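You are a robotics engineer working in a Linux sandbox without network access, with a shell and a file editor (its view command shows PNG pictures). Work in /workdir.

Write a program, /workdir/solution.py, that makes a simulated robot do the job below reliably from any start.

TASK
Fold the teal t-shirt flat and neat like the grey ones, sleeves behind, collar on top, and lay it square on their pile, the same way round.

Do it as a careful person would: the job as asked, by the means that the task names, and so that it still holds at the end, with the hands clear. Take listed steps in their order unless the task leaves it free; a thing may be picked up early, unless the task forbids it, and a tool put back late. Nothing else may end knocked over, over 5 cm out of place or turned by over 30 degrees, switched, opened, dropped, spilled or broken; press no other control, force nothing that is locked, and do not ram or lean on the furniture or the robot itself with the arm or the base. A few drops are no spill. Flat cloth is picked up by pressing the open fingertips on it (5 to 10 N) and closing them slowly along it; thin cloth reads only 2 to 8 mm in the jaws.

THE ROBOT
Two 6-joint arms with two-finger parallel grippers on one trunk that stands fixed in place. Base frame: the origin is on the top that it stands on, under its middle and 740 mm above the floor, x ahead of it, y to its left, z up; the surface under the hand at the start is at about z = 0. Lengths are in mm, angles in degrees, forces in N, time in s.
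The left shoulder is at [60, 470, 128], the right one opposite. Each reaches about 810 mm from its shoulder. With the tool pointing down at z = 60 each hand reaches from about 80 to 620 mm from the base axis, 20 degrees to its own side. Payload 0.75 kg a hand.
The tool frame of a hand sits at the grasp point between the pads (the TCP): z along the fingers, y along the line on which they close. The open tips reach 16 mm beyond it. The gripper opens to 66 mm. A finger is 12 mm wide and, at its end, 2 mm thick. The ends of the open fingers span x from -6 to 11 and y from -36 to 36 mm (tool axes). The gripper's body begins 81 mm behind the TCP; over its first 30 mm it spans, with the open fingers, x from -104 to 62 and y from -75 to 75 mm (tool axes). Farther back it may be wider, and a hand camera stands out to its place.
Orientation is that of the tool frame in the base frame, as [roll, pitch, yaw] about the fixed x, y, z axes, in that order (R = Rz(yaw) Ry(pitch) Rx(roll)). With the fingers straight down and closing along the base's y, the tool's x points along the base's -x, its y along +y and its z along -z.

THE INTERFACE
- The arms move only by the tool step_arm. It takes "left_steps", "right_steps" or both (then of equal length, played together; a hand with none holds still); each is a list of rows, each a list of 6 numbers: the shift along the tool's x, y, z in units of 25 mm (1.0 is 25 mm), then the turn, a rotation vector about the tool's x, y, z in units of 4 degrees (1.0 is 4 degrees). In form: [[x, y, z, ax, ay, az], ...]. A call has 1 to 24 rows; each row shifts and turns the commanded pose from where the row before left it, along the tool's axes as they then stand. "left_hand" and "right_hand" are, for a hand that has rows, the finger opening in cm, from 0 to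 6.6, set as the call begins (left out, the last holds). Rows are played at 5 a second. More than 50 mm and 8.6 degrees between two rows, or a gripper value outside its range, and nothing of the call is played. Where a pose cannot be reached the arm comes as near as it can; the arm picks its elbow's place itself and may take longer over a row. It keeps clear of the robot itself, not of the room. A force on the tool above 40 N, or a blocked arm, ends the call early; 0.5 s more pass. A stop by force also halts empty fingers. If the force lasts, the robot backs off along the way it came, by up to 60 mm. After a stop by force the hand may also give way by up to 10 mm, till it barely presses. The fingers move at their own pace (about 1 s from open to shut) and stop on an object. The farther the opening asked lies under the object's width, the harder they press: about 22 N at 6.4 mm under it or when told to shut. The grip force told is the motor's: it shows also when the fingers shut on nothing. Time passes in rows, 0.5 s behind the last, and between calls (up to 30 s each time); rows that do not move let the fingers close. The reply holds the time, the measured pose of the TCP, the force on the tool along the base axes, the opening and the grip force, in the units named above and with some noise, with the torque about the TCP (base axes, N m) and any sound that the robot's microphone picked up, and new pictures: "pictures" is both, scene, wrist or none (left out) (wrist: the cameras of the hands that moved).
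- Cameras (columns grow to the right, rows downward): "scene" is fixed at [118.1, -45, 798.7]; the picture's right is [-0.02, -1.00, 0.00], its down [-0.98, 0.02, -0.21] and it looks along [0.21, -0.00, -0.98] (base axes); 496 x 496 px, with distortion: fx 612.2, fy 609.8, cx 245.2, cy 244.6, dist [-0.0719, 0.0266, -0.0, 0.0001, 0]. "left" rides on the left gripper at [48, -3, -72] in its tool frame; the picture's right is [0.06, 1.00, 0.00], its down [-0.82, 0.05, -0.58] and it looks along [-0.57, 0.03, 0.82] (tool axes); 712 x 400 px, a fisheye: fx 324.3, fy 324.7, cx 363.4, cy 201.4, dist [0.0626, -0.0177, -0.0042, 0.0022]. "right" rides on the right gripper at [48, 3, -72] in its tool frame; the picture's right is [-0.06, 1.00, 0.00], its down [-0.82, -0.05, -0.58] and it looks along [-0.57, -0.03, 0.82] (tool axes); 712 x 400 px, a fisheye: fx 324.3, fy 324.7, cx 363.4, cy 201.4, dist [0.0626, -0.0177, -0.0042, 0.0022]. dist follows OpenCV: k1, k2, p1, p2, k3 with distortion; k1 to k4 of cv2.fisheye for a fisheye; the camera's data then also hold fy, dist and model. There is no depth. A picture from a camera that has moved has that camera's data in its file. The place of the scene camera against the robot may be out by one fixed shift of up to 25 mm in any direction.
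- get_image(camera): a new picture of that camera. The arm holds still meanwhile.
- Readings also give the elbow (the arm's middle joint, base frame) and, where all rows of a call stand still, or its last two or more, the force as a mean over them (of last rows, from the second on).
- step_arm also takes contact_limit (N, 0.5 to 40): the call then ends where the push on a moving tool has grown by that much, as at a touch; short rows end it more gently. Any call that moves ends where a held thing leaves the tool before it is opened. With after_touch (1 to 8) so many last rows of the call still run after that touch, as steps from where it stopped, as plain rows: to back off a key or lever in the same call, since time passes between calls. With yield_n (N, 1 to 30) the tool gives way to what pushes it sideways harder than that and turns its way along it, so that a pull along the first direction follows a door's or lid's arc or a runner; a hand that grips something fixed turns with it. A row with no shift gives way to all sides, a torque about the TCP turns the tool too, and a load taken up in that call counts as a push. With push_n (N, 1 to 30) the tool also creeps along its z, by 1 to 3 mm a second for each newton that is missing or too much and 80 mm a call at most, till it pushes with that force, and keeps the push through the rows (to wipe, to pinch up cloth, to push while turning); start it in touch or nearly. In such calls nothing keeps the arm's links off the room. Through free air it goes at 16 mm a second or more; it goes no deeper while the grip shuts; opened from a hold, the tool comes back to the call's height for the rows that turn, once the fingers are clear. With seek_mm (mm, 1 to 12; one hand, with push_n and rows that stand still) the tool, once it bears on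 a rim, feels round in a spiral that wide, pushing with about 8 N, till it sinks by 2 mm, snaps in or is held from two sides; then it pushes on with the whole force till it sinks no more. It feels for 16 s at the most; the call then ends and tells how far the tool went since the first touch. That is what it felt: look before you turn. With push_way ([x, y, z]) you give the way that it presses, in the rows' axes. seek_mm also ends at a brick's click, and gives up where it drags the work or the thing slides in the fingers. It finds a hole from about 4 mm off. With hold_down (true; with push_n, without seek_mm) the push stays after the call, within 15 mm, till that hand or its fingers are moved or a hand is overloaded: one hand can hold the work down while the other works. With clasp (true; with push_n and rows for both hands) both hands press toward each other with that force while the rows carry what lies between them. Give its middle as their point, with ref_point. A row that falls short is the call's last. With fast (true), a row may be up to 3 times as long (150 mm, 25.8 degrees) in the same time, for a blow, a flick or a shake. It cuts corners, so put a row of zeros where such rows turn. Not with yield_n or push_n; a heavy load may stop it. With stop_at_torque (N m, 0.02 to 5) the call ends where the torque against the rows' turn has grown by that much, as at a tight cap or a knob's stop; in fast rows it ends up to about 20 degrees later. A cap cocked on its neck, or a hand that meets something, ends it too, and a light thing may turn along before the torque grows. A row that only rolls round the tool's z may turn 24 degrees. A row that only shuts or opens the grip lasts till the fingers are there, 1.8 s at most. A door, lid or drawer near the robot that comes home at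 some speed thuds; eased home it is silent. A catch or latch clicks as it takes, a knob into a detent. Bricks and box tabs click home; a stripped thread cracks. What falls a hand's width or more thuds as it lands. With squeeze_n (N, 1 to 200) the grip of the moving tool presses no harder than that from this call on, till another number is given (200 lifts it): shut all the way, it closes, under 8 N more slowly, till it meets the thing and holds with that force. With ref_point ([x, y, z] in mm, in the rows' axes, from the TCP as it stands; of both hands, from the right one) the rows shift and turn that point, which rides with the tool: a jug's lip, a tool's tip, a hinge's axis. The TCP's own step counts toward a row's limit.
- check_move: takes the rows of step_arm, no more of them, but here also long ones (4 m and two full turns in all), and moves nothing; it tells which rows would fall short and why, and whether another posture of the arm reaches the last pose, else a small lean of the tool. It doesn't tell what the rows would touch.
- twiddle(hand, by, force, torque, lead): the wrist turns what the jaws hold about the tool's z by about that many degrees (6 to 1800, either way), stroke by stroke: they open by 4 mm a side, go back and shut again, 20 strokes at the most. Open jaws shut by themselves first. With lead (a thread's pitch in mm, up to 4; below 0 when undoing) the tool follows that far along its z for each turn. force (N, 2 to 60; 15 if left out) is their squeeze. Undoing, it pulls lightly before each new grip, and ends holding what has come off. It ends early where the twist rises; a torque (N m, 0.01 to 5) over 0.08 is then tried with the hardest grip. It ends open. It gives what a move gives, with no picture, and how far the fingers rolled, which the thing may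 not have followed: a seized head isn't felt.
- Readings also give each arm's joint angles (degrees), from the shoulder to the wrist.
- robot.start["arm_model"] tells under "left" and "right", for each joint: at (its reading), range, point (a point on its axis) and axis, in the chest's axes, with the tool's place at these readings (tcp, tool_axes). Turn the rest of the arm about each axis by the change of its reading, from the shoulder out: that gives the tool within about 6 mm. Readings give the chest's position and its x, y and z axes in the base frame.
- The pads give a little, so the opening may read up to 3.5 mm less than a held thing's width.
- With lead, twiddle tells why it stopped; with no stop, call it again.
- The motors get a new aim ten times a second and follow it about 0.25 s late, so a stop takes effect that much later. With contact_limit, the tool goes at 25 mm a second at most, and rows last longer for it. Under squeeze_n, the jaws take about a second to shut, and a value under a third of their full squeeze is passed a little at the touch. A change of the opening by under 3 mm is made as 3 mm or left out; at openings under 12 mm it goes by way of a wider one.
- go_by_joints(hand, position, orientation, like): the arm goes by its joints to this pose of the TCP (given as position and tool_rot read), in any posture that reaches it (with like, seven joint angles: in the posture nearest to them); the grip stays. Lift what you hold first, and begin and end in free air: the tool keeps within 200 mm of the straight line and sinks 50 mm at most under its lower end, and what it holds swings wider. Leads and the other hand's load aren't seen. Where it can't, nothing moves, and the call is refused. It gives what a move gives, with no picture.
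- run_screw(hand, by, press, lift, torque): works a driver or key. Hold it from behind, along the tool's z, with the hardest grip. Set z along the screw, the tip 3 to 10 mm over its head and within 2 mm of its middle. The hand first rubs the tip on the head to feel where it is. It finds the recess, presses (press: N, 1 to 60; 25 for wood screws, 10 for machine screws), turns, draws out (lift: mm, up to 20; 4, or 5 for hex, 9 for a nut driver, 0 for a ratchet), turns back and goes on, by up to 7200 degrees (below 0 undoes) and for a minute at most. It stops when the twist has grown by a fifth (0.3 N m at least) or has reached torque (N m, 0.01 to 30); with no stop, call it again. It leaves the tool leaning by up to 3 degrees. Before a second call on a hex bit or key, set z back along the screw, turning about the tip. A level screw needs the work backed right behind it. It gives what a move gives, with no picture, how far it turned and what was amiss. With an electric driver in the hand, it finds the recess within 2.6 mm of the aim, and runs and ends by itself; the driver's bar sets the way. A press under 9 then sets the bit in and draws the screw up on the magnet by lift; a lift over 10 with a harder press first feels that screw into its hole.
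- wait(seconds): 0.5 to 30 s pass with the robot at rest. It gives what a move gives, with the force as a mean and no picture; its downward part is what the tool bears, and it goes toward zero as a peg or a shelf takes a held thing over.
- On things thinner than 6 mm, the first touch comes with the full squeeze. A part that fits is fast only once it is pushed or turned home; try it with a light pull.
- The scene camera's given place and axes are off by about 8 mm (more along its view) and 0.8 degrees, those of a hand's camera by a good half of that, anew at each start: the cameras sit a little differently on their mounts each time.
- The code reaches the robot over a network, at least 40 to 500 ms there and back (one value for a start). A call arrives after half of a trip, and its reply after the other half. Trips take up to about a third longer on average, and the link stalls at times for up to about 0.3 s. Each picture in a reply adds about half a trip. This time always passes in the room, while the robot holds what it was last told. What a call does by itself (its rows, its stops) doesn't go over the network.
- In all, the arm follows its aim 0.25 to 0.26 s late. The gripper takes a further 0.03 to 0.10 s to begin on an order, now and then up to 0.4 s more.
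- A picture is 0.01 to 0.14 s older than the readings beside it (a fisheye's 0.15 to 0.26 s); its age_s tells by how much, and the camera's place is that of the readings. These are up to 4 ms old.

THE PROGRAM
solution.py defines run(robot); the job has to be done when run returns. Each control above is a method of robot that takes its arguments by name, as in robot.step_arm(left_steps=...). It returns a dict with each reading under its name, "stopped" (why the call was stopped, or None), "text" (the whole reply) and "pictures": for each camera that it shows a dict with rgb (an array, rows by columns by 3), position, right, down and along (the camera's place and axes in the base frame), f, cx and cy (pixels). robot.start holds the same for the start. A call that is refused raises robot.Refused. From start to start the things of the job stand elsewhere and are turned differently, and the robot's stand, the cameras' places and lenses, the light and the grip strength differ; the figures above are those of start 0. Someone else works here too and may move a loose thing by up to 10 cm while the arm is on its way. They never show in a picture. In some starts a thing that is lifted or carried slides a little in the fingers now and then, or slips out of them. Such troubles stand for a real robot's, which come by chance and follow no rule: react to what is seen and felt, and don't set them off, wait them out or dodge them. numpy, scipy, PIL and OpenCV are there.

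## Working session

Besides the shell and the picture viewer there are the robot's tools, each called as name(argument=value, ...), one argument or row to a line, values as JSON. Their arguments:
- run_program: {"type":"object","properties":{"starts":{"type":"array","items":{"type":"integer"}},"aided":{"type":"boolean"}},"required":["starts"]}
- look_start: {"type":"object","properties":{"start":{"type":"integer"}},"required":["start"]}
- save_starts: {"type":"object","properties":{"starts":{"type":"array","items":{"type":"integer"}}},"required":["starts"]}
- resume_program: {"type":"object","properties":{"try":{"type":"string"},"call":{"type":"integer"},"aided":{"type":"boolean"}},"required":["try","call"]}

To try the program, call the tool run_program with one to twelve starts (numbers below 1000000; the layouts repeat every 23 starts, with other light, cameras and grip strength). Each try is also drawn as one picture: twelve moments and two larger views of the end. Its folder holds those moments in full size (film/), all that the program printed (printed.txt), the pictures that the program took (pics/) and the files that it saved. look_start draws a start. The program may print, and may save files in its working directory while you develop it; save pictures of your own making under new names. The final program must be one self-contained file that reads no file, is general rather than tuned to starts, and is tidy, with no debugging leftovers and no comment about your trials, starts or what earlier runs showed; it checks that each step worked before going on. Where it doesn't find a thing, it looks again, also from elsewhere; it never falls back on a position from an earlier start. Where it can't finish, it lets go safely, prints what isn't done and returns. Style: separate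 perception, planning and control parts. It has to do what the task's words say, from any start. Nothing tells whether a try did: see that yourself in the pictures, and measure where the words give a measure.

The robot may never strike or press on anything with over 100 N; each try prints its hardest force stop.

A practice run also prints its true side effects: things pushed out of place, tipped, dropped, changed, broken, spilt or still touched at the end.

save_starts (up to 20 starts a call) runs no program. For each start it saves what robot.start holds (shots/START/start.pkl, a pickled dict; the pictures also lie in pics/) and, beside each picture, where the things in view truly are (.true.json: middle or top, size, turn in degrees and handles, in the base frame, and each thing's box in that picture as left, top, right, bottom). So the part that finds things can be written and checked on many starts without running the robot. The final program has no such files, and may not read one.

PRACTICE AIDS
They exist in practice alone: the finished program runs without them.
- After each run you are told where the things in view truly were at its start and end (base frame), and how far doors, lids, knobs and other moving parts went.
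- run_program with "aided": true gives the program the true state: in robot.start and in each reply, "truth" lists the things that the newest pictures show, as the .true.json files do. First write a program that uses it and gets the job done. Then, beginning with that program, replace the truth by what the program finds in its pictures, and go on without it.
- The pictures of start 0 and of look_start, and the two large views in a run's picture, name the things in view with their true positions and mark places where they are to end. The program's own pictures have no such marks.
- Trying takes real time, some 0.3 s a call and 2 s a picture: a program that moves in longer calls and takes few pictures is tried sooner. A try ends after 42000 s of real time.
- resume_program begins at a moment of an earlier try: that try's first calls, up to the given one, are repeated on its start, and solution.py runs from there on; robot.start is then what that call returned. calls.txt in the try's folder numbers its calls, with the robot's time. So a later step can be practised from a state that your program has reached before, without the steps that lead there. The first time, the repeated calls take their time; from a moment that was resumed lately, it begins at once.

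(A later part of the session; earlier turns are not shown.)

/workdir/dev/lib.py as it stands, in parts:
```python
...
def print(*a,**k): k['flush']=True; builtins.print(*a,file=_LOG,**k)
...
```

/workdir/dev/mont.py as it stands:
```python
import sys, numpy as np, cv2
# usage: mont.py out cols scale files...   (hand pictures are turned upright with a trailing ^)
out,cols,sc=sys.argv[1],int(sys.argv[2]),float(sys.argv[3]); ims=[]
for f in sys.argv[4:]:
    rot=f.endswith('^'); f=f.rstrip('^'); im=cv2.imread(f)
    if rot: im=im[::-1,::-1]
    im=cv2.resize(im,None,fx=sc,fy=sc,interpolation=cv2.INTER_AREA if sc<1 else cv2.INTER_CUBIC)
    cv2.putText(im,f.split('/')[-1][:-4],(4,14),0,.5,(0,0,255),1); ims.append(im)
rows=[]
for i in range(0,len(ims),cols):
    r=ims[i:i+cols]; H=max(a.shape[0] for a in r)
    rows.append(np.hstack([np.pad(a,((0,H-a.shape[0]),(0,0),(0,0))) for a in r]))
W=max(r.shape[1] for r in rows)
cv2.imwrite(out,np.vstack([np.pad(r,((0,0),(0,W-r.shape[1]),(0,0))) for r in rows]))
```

View /workdir/tmp/o1.png

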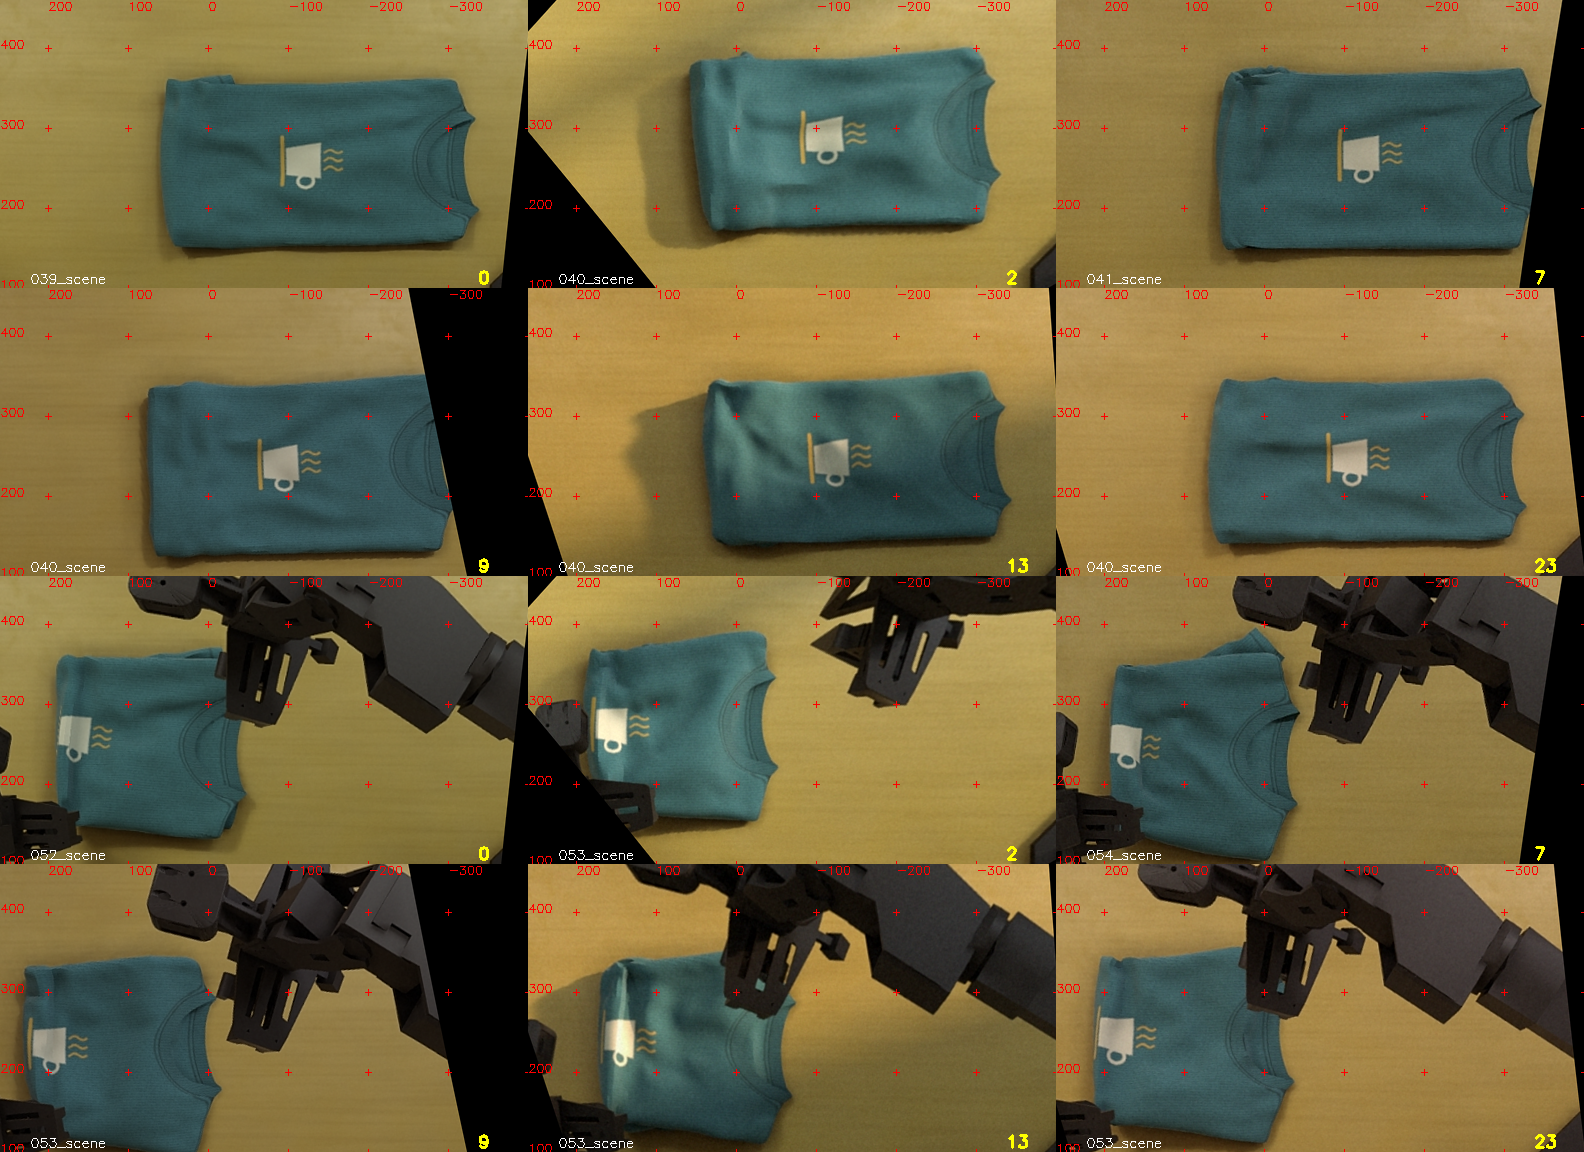

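View /workdir/tmp/o.png

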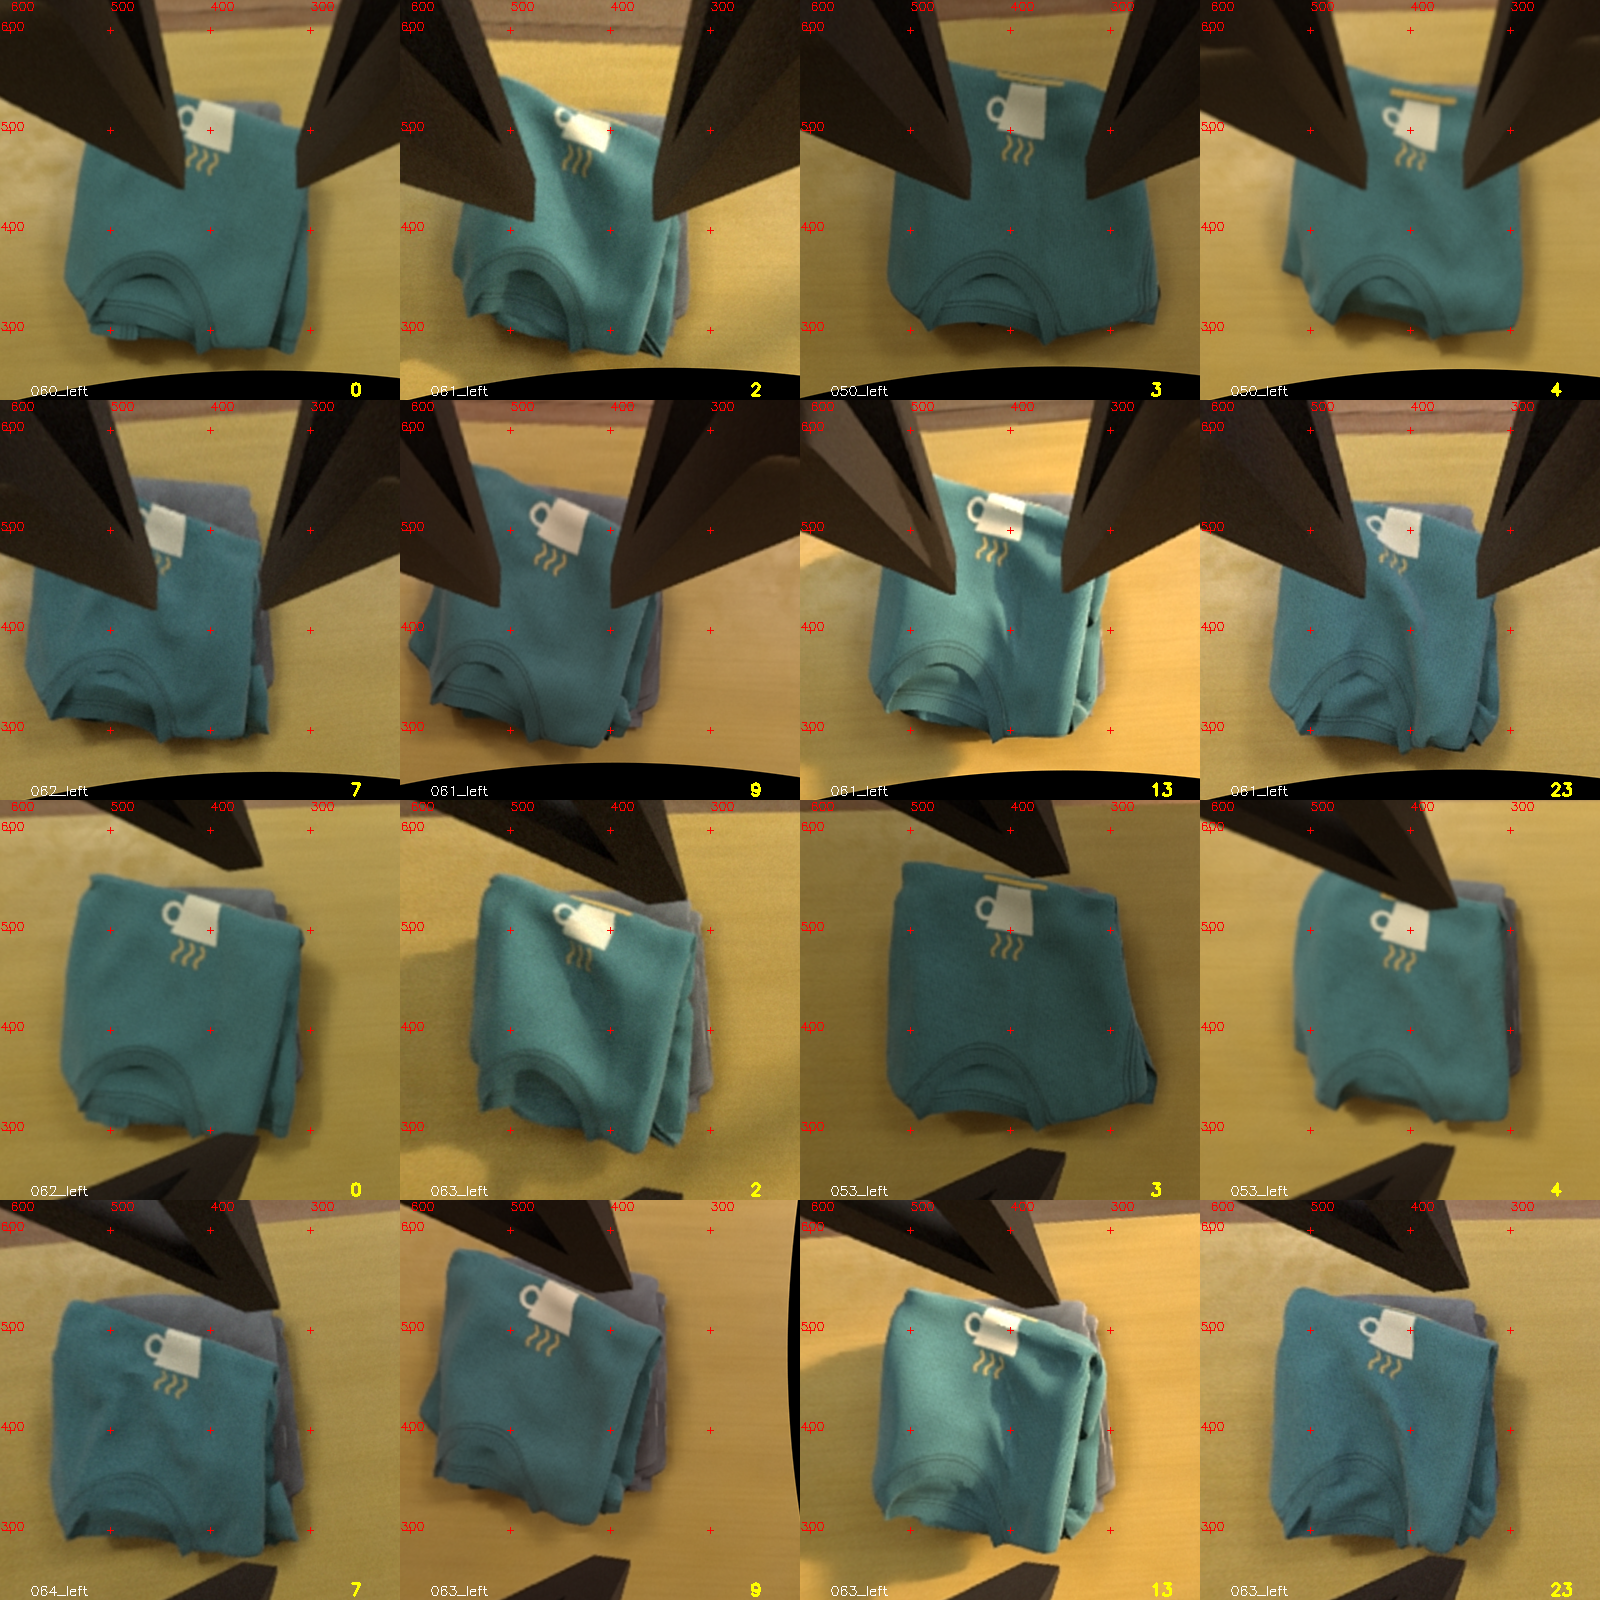

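```bash
cd /workdir; cat > dev/shear.py <<'E'
import sys,glob,re,numpy as np
for d in sorted(glob.glob(f'/workdir/runs/{sys.argv[1]}_start*'),key=lambda s:int(s.split('start')[1])):
    tag='';o=[];last=None
    for l in open(d+'/log.txt'):
        m=re.match(r'\[(\d+)\] (\S+)',l)
        if m: tag=m.group(1)+m.group(2)
        if 'TRUTH' in l and l!=last:
            last=l; t=eval(l.split('TRUTH')[1]); c=np.array(t['own_corners'],float); n=np.array(t['neck'],float); ce=np.array(t['centre'],float)
            a=(ce-n)[:2]; a/=np.linalg.norm(a); v=np.array([-a[1],a[0]])
            f=lambda p:'%4.0f,%4.0f,%2.0f'%((p-n)[:2]@a,(p-n)[:2]@v,p[2]-n[2])
            o.append(f"{tag:7s} n={n[:2].astype(int)} hd={np.degrees(np.arctan2(a[1],a[0])):4.0f} top={t['top_z']} hemR {f(c[0])} hemL {f(c[1])}")
    print(d.split('_')[-1]); print('\n'.join('   '+x for x in o[-int(sys.argv[2]):]))
E
python3 dev/shear.py 031 10 | awk '!/lift/' | head -56; R=runs/031_start0/pics; S=runs/031_start13/pics; python3 dev/mont.py tmp/a.png 4 0.55 $R/052_right.png^ $R/054_right.png^ $R/056_right.png^ $R/058_right.png^ $(ls $S/*_right.png | tail -5 | head -4 | sed 's/$/^/')
```

```text
start0
   31up    n=[ 253 -333] hd=  90 top=33 hemR  276, -59, 0 hemL  273,  60, 1
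   40lay   n=[238 -46] hd=  87 top=50 hemR   34, -85, 9 hemL   -6,  50, 0
   42up    n=[237 -46] hd=  87 top=49 hemR   32, -85,11 hemL   -6,  50, 2
   43tow   n=[157 120] hd=  36 top=105 hemR   35, -91, 9 hemL  -16,  38, 2
   45tow   n=[201 314] hd=   3 top=103 hemR   33, -98, 9 hemL  -18,  28, 3
   47tow   n=[313 465] hd= -25 top=86 hemR   17,-101,-7 hemL  -20,  16,-1
   47tow   n=[313 465] hd= -25 top=86 hemR   16,-101,-6 hemL  -19,  17, 0
   50up    n=[313 465] hd= -25 top=75 hemR   16,-101,-6 hemL  -20,  16,-1
start2
   40lay   n=[256 -36] hd=  95 top=46 hemR   64, -64, 8 hemL   74,  37,24
   42up    n=[254 -35] hd=  95 top=46 hemR   61, -64,10 hemL   73,  36,24
   43tow   n=[178 169] hd=  38 top=154 hemR   58, -62,10 hemL   63,  35,27
   43tow   n=[178 169] hd=  38 top=154 hemR   58, -62,10 hemL   64,  35,27
   45tow   n=[230 350] hd=   0 top=154 hemR   57, -76,11 hemL   49,  30,32
   45tow   n=[230 350] hd=   0 top=153 hemR   57, -76,11 hemL   49,  30,32
   47tow   n=[326 473] hd= -24 top=82 hemR   52, -87, 7 hemL   51,  25,15
   47tow   n=[326 473] hd= -24 top=82 hemR   52, -88, 7 hemL   51,  25,15
   50up    n=[325 473] hd= -24 top=82 hemR   52, -87, 8 hemL   51,  25,15
start3
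   29lay   n=[242 -60] hd=  82 top=47 hemR   53,-184, 2 hemL   20,  40, 0
   31up    n=[242 -59] hd=  81 top=46 hemR   52,-184, 1 hemL   19,  40, 0
   32tow   n=[177 134] hd=  37 top=127 hemR   63,-185, 2 hemL   13,  47, 1
   34tow   n=[215 304] hd=  10 top=127 hemR   65,-186, 3 hemL   13,  47, 2
   34tow   n=[216 304] hd=  11 top=127 hemR   62,-186, 3 hemL   12,  48, 2
   36tow   n=[312 440] hd= -16 top=84 hemR   43,-172,-43 hemL    1,  41, 8
   36tow   n=[312 440] hd= -16 top=84 hemR   43,-171,-42 hemL    1,  42, 8
   39up    n=[312 440] hd= -16 top=73 hemR   43,-171,-43 hemL    1,  42, 7
start4
   29lay   n=[254 -59] hd=  95 top=38 hemR   23, -50, 3 hemL   63,  49,-1
   31up    n=[252 -59] hd=  94 top=39 hemR   23, -51, 3 hemL   64,  48,-1
   32tow   n=[168 120] hd=  50 top=122 hemR   22, -51, 3 hemL   64,  49,-1
   34tow   n=[198 301] hd=  19 top=123 hemR   20, -52, 2 hemL   60,  46,-1
   34tow   n=[198 302] hd=  18 top=123 hemR   21, -53, 2 hemL   60,  46,-1
   36tow   n=[303 447] hd= -10 top=80 hemR    9, -57, 8 hemL   18,  55,19
   36tow   n=[303 448] hd= -10 top=79 hemR    9, -58, 8 hemL   18,  55,20
   39up    n=[303 448] hd= -10 top=79 hemR   10, -58, 8 hemL   17,  55,19
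start7
   40lay   n=[235 -16] hd=  88 top=52 hemR   18,-127, 3 hemL   45,  58,17
   42up    n=[234 -16] hd=  87 top=52 hemR   18,-128, 3 hemL   44,  58,17
   43tow   n=[160 139] hd=  40 top=111 hemR   21,-133, 3 hemL   45,  60,19
   43tow   n=[160 139] hd=  40 top=111 hemR   20,-133, 3 hemL   45,  60,19
   45tow   n=[195 328] hd=   5 top=109 hemR   23,-142,-1 hemL   49,  58,19
   45tow   n=[196 328] hd=   5 top=109 hemR   22,-141,-1 hemL   50,  58,19
   47tow   n=[312 489] hd= -27 top=91 hemR   32,-137,-31 hemL   44,  50,22
   47tow   n=[313 489] hd= -27 top=91 hemR   32,-137,-31 hemL   43,  50,22
   50up    n=[312 489] hd= -28 top=80 hemR   34,-137,-30 hemL   43,  51,23
start9
   40lay   n=[264 -18] hd=  97 top=48 hemR   38, -52,15 hemL   73,  62,16
   42up    n=[261 -19] hd=  96 top=47 hemR   37, -52,12 hemL   72,  61,16
   43tow   n=[165 180] hd=  42 top=128 hemR   36, -56,10 hemL   65,  58,17
   43tow   n=[164 180] hd=  41 top=128 hemR   36, -56,10 hemL   65,  58,17
   45tow   n=[205 375] hd=   9 top=126 hemR   33, -65,10 hemL   59,  55,19
   45tow   n=[205 375] hd=   9 top=126 hemR   33, -65,10 hemL   59,  55,19
   47tow   n=[316 538] hd= -26 top=81 hemR   32, -78,12 hemL   29,  28, 6
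   47tow   n=[317 539] hd= -26 top=81 hemR   33, -78,12 hemL   28,  29, 6
```

View /workdir/tmp/a.png

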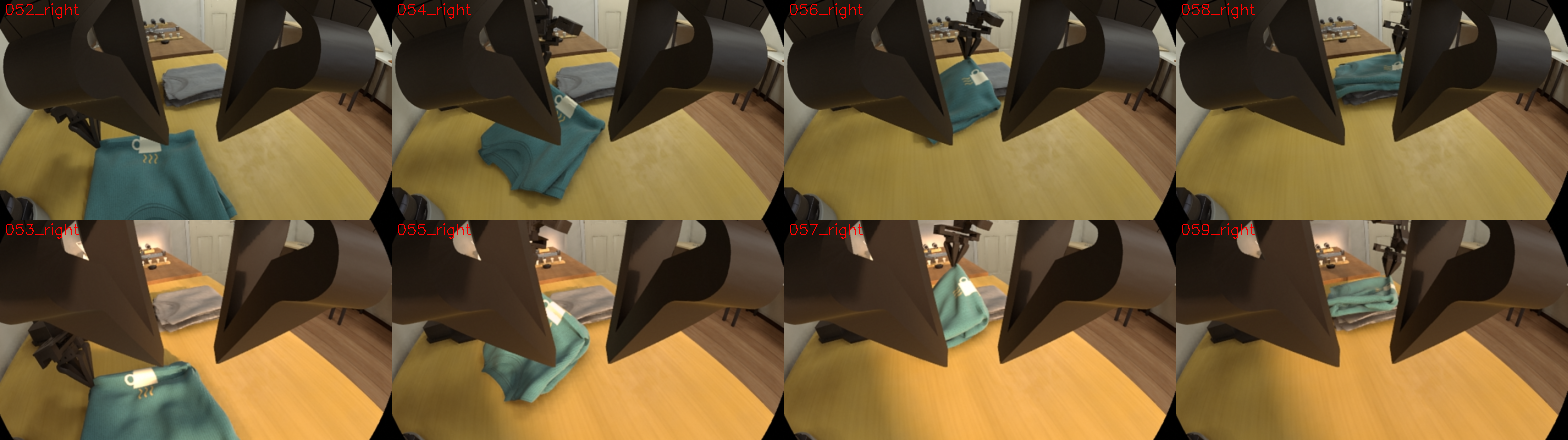

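```bash
cd /workdir; ls; ls dev; cat dev/lib.py
```

```text
dev
pics
runs
shots
solution.py
start0
tmp
tools_m.py
all.sh
b.sh
dry.py
e1.py
e10.py
e11.py
e12.py
e13.py
e14.py
e15.py
e16.py
e17.py
e18.py
e19.py
e2.py
e20.py
e21.py
e22.py
e3.py
e4.py
e5.py
e6.py
e7.py
e8.py
e9.py
grid.py
last.sh
lib.py
mont.py
ops.py
ops2.py
ortho.py
sc.sh
shear.py
trip.sh
v.sh
import time, pickle
import numpy as np, cv2
from scipy.spatial.transform import Rotation as Rot, Slerp
from PIL import Image

HANDS=('left','right')
import builtins,sys
_LOG=open('log.txt','w') if 'robot_link' in sys.argv[0] or sys.argv[0]=='solution.py' else sys.stdout
def print(*a,**k): k['flush']=True; builtins.print(*a,file=_LOG,**k)
def rpy(a): return Rot.from_euler('xyz',a,degrees=True).as_matrix()
def rz(d): return Rot.from_euler('z',d,degrees=True).as_matrix()
DOWN=np.diag([-1.,1.,-1.])
def tool(yaw=0.,pitch=0.,roll=0.):
    """yaw about base z; pitch>0: fingers point toward the yawed +x; roll>0: fingers point toward yawed +y"""
    return rz(yaw)@Rot.from_euler('x',roll,degrees=True).as_matrix()@Rot.from_euler('y',-pitch,degrees=True).as_matrix()@DOWN
def A(*a): return np.array(a,float)

class Bot:
    def __init__(s,robot,cmd=None):
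        s.r=robot; s.last=robot.start; s.n=0; s.t0=time.time()
        s.cmd={h:s.meas(h) for h in HANDS}
        s.log={}
        import glob
        if s.last['clock']==0:
            for h in HANDS: s.cmd[h]=(s.cmd[h][0],tool(0))
        else:
            for f in sorted(glob.glob('/workdir/runs/*/cmds.pkl')):
                d=pickle.load(open(f,'rb'))
                if s.key() in d: s.cmd=d[s.key()]; print('cmd from',f)
    def key(s): return (s.last['clock'],tuple(s.last['left_position']),tuple(s.last['right_position']))
    def save(s):
        s.log[s.key()]=dict(s.cmd); pickle.dump(s.log,open('cmds.pkl','wb'))
    def meas(s,h): return np.array(s.last[h+'_position'],float), rpy(s.last[h+'_tool_rot'])
    def show(s,tag):
        o=f"[{s.n}] {tag} t={s.last['clock']} rt={time.time()-s.t0:.0f} stop={s.last['stopped']}"
        for h in HANDS:
            p,R=s.meas(h); cp,cR=s.cmd[h]
            o+=f"\n    {h[0]} tip={np.round(p+16*R[:,2])} e={np.round(p-cp)} r={np.round(Rot.from_matrix(R@cR.T).as_rotvec(degrees=True),1)} w={np.linalg.norm(p-200*R[:,2]-SH[h]):.0f} F={np.round(s.last[h+'_force'])} gap={s.last[h+'_finger_gap']} gf={s.last[h+'_gripper_force']}"
        print(o,flush=True)
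    def call(s,name,tag='',**k):
        r=getattr(s.r,name)(**k); s.n+=1
        if 'left_position' in r or 'right_position' in r: s.last={**s.last,**r}
        s.save()
        if tag is not None: s.show(tag or name)
        for ln in r.get('text','').split('\n'):
            if not ln.startswith(('left_','right_','clock','chest','left joints','right joints')) and name!='get_image': print('   TEXT',ln[:300])
        return r
    def rows(s,h,poses):
        p,R=s.cmd[h]; out=[]
        for q,Q in poses:
            out.append([*(R.T@(q-p)/25),*(Rot.from_matrix(R.T@Q).as_rotvec(degrees=True)/4)]); p,R=q,Q
        s.cmd[h]=(np.array(p,float),R)
        return [[float(v) for v in r] for r in out]
    def play(s,paths,tag='',**k):
        n=len(next(iter(paths.values())))
        paths={h:[reachable(h,*x) for x in pp] for h,pp in paths.items()}
        paths=s.path(paths,48,8.4); n=len(next(iter(paths.values())))
        for h,pp in paths.items():
            q=np.array([joints(h,*x) for x in pp])
            if np.abs(q[:,5]).max()>172 or q[:,4].max()>124 or np.abs(q[:,3]).max()>172: print('   JOINT WARN',h,q.min(0).round(),q.max(0).round())
        for i in range(0,n,24):
            kk=dict(k)
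            if i+24<n: kk.pop('pictures',None)
            for h,pp in paths.items(): kk[h+'_steps']=s.rows(h,pp[i:i+24])
            r=s.call('step_arm',tag,**kk)
            if r['stopped'] or 'out of reach' in r['text'] or 'short by' in r['text']:
                raise RuntimeError('call ended early')
        return r
    def path(s,ways,step=40.,turn=8.):
        """ways: hand -> list of (p,R); same count for both"""
        cur={h:s.cmd[h] for h in ways}; out={h:[] for h in ways}
        for i in range(len(next(iter(ways.values())))):
            n=1; tg={}
            for h in ways:
                q,Q=ways[h][i]; q=cur[h][0] if q is None else np.array(q,float); Q=cur[h][1] if Q is None else Q
                tg[h]=(q,Q)
                n=max(n,int(np.ceil(np.linalg.norm(q-cur[h][0])/step)),int(np.ceil(np.degrees(Rot.from_matrix(cur[h][1].T@Q).magnitude())/turn)))
            for h in ways:
                p,R=cur[h]; q,Q=tg[h]; rv=Rot.from_matrix(R.T@Q).as_rotvec()
                out[h]+=[(p+(q-p)*j/n,R@Rot.from_rotvec(rv*j/n).as_matrix()) for j in range(1,n+1)]
                cur[h]=tg[h]
        return out
    def go(s,tag='',left=None,right=None,step=40.,turn=8.,hold=0,**k):
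        ways={h:(w if isinstance(w,list) else [w]) for h,w in (('left',left),('right',right)) if w is not None}
        P=s.path(ways,step,turn)
        for h in P: P[h]+=[P[h][-1]]*hold
        return s.play(P,tag,**k)
    def still(s,hands,n,tag='',**k):
        return s.play({h:[s.cmd[h]]*n for h in hands},tag,**k)
    def pic(s,cam):
        r=s.call('get_image',None,camera=cam); return r['pictures'][cam]
    def sync(s,h): s.cmd[h]=s.meas(h)
    def settle(s,tg,tag='settle',n=1,**k):
        """shift the command by the measured error; the tracked command is then the target"""
        for _ in range(n):
            for h,(q,Q) in tg.items():
                s.cmd[h]=(s.meas(h)[0],s.cmd[h][1])
            r=s.go(tag,**{h:(q,Q) for h,(q,Q) in tg.items()},step=15,**k)
        return r
    def pinch(s,tg,gap=4.0,force=8,zt=4.,pics=None,slow=False):
        """tg: hand -> (xy of the tips, R)"""
        hs=list(tg)
        at=lambda h,z:(A(*tg[h][0][:2],z)-16*tg[h][1][:,2],tg[h][1])
        s.go('over',**{h:at(h,zt+50) for h in hs},**{h+'_hand':gap for h in hs})
        s.go('low',**{h:at(h,zt+12) for h in hs},step=15)
        s.settle({h:at(h,zt+5) for h in hs})
        k={'pictures':pics} if pics else {}
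        s.still(hs,5,'press',push_n=force,**k)
        r=s.play({h:[(s.cmd[h][0]+A(0,0,.1*(i+1)),s.cmd[h][1]) for i in range(6)] for h in hs},'close',**{h+'_hand':0 for h in hs})
        for h in hs: s.cmd[h]=(s.meas(h)[0]+12*s.cmd[h][1][:,2],s.cmd[h][1])
        s.save()
        return r
    def tip(s,h):
        p,R=s.meas(h); return p+16*R[:,2]
    def truth(s,r=None):
        for t in (r or s.last).get('truth',[]):
            if 'grey' in t['name']: print('   GREY',t['centre'],t['yaw'])
        for t in (r or s.last).get('truth',[]):
            if t['name'].startswith('teal'):
                print('   TRUTH',str({k:v for k,v in t.items() if k not in('name','box','corners')}).replace('.0,',',').replace('.0]',']')); return t
def T(xyz,R): return (np.array(xyz,float)-16*R[:,2],R)
def unit(v): return np.array(v,float)/np.linalg.norm(v)
def shirt_frame(t):
    c=np.array(t['own_corners'],float)[:,:2]; hem=(c[0]+c[1])/2; n=np.array(t['neck'],float)[:2]
    a=unit(hem-n); return n,a,A(-a[1],a[0]),np.linalg.norm(hem-n),np.degrees(np.arctan2(a[1],a[0]))

SH={'left':A(60,470,128),'right':A(60,-470,128)}
def reachable(h,p,R):
    tip=p+16*R[:,2]; lim=np.interp(tip[2],[30,150],[590,562]); d=tip-SH[h]; ax=unit([d[1],-d[0],0])
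    def ok(a):
        Q=Rot.from_rotvec(ax*a).as_matrix()@R
        return np.linalg.norm(tip-216*Q[:,2]-SH[h])<=lim+.01 and joints(h,tip-16*Q[:,2],Q)[4]<=116.01
    if ok(0): return p,R
    hi=.1
    while not ok(hi) and hi<1.7: hi+=.1
    if hi>=1.7: print('   UNREACHABLE',h,tip)
    lo=hi-.1
    for _ in range(8):
        m=(lo+hi)/2; lo,hi=(lo,m) if ok(m) else (m,hi)
    Q=Rot.from_rotvec(ax*hi).as_matrix()@R
    return tip-16*Q[:,2],Q
def joints(h,p,R):
    w=p-200*R[:,2]-SH[h]; az=np.arctan2(w[1],w[0]); d=np.linalg.norm(w); L1,L2,off=306.,300.,np.radians(11.2)
    a=np.arccos(np.clip((L1*L1+d*d-L2*L2)/(2*L1*d),-1,1)); e=np.pi-np.arccos(np.clip((L1*L1+L2*L2-d*d)/(2*L1*L2),-1,1))
    up=np.arctan2(np.hypot(w[0],w[1]),w[2])-a
    F=Rot.from_euler('ZY',[az,up+e]).as_matrix()
    j5,j6,j7=Rot.from_matrix(F.T@R).as_euler('ZYZ')
    sg=-1 if h=='left' else 1
    return np.degrees([sg*az,up-off,e+off,sg*j5,j6,sg*j7])
def pair(c,ang,z,D,pl=0,pr=0,roll=0):
    """left hand at +D/2 along ang, right at -D/2; closing across; roll>0 points the fingers to the left of ang"""
    d=A(np.cos(np.radians(ang)),np.sin(np.radians(ang)))
    return T([*(c+d*D/2),z],tool(ang-180,pl,-roll)),T([*(c-d*D/2),z],tool(ang,pr,roll))
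def seq(b,tag,L_,**k):
    r=b.go(tag,left=[x[0] for x in L_],right=[x[1] for x in L_],**k); b.truth(r); return r
def across(c,ang,z,D,pl=0,pr=0,lean=0):
    """hands either side of an axis ang (collar->hem); closing along the axis; lean>0: fingers point toward the collar; pl, pr>0: fingers point inward"""
    n=A(-np.sin(np.radians(ang)),np.cos(np.radians(ang)))
    return T([*(c+n*D/2),z],tool(ang-90,pl,-lean)),T([*(c-n*D/2),z],tool(ang-90,-pr,-lean))
def e2(a): return A(np.cos(np.radians(a)),np.sin(np.radians(a)))
def tow(g0,h0,g1,h1,L=200.,n=24,k=.35):
    a0=g0-L*e2(h0); a1=g1-L*e2(h1); d=np.linalg.norm(a1-a0)*k
    c=[a0,a0+d*e2(h0),a1-d*e2(h1),a1]; out=[]
    for t in np.linspace(0,1,400):
        p=(1-t)**3*c[0]+3*t*(1-t)**2*c[1]+3*t*t*(1-t)*c[2]+t**3*c[3]
        v=(1-t)**2*(c[1]-c[0])+2*t*(1-t)*(c[2]-c[1])+t*t*(c[3]-c[2])
        out.append([*(p+L*unit(v)),np.degrees(np.arctan2(v[1],v[0]))])
    out=np.array(out); s=np.r_[0,np.cumsum(np.linalg.norm(np.diff(out[:,:2],axis=0),axis=1))]
    return np.array([np.interp(np.linspace(0,s[-1],n+1),s,out[:,i]) for i in range(3)]).T
def look(h,target,dist,az,el):
    """pose whose hand camera looks at target from azimuth az (direction of view) and elevation el"""
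    R=tool(az,90-el-35); return (np.array(target)-dist*(R@unit([-.57,0,.82]))-R@A(48,0,-72),R)

def sym(c,ang,z,D,inward=0,lean=0):
    """hands either side of an axis ang, closing along it, cameras outside/inside mirrored; lean>0: fingers point along +ang"""
    n=e2(ang+90)
    return T([*(c+n*D/2),z],tool(ang-90,inward,lean)),T([*(c-n*D/2),z],tool(ang+90,inward,-lean))
def need(h,xy,az,z=4.,lim=588.):
    """smallest pitch about the closing axis with which the hand reaches xy"""
    for p in range(0,61):
        if np.linalg.norm(A(*xy,z)-216*tool(az,p)[:,2]-SH[h])<=lim: return p
    return 60
```

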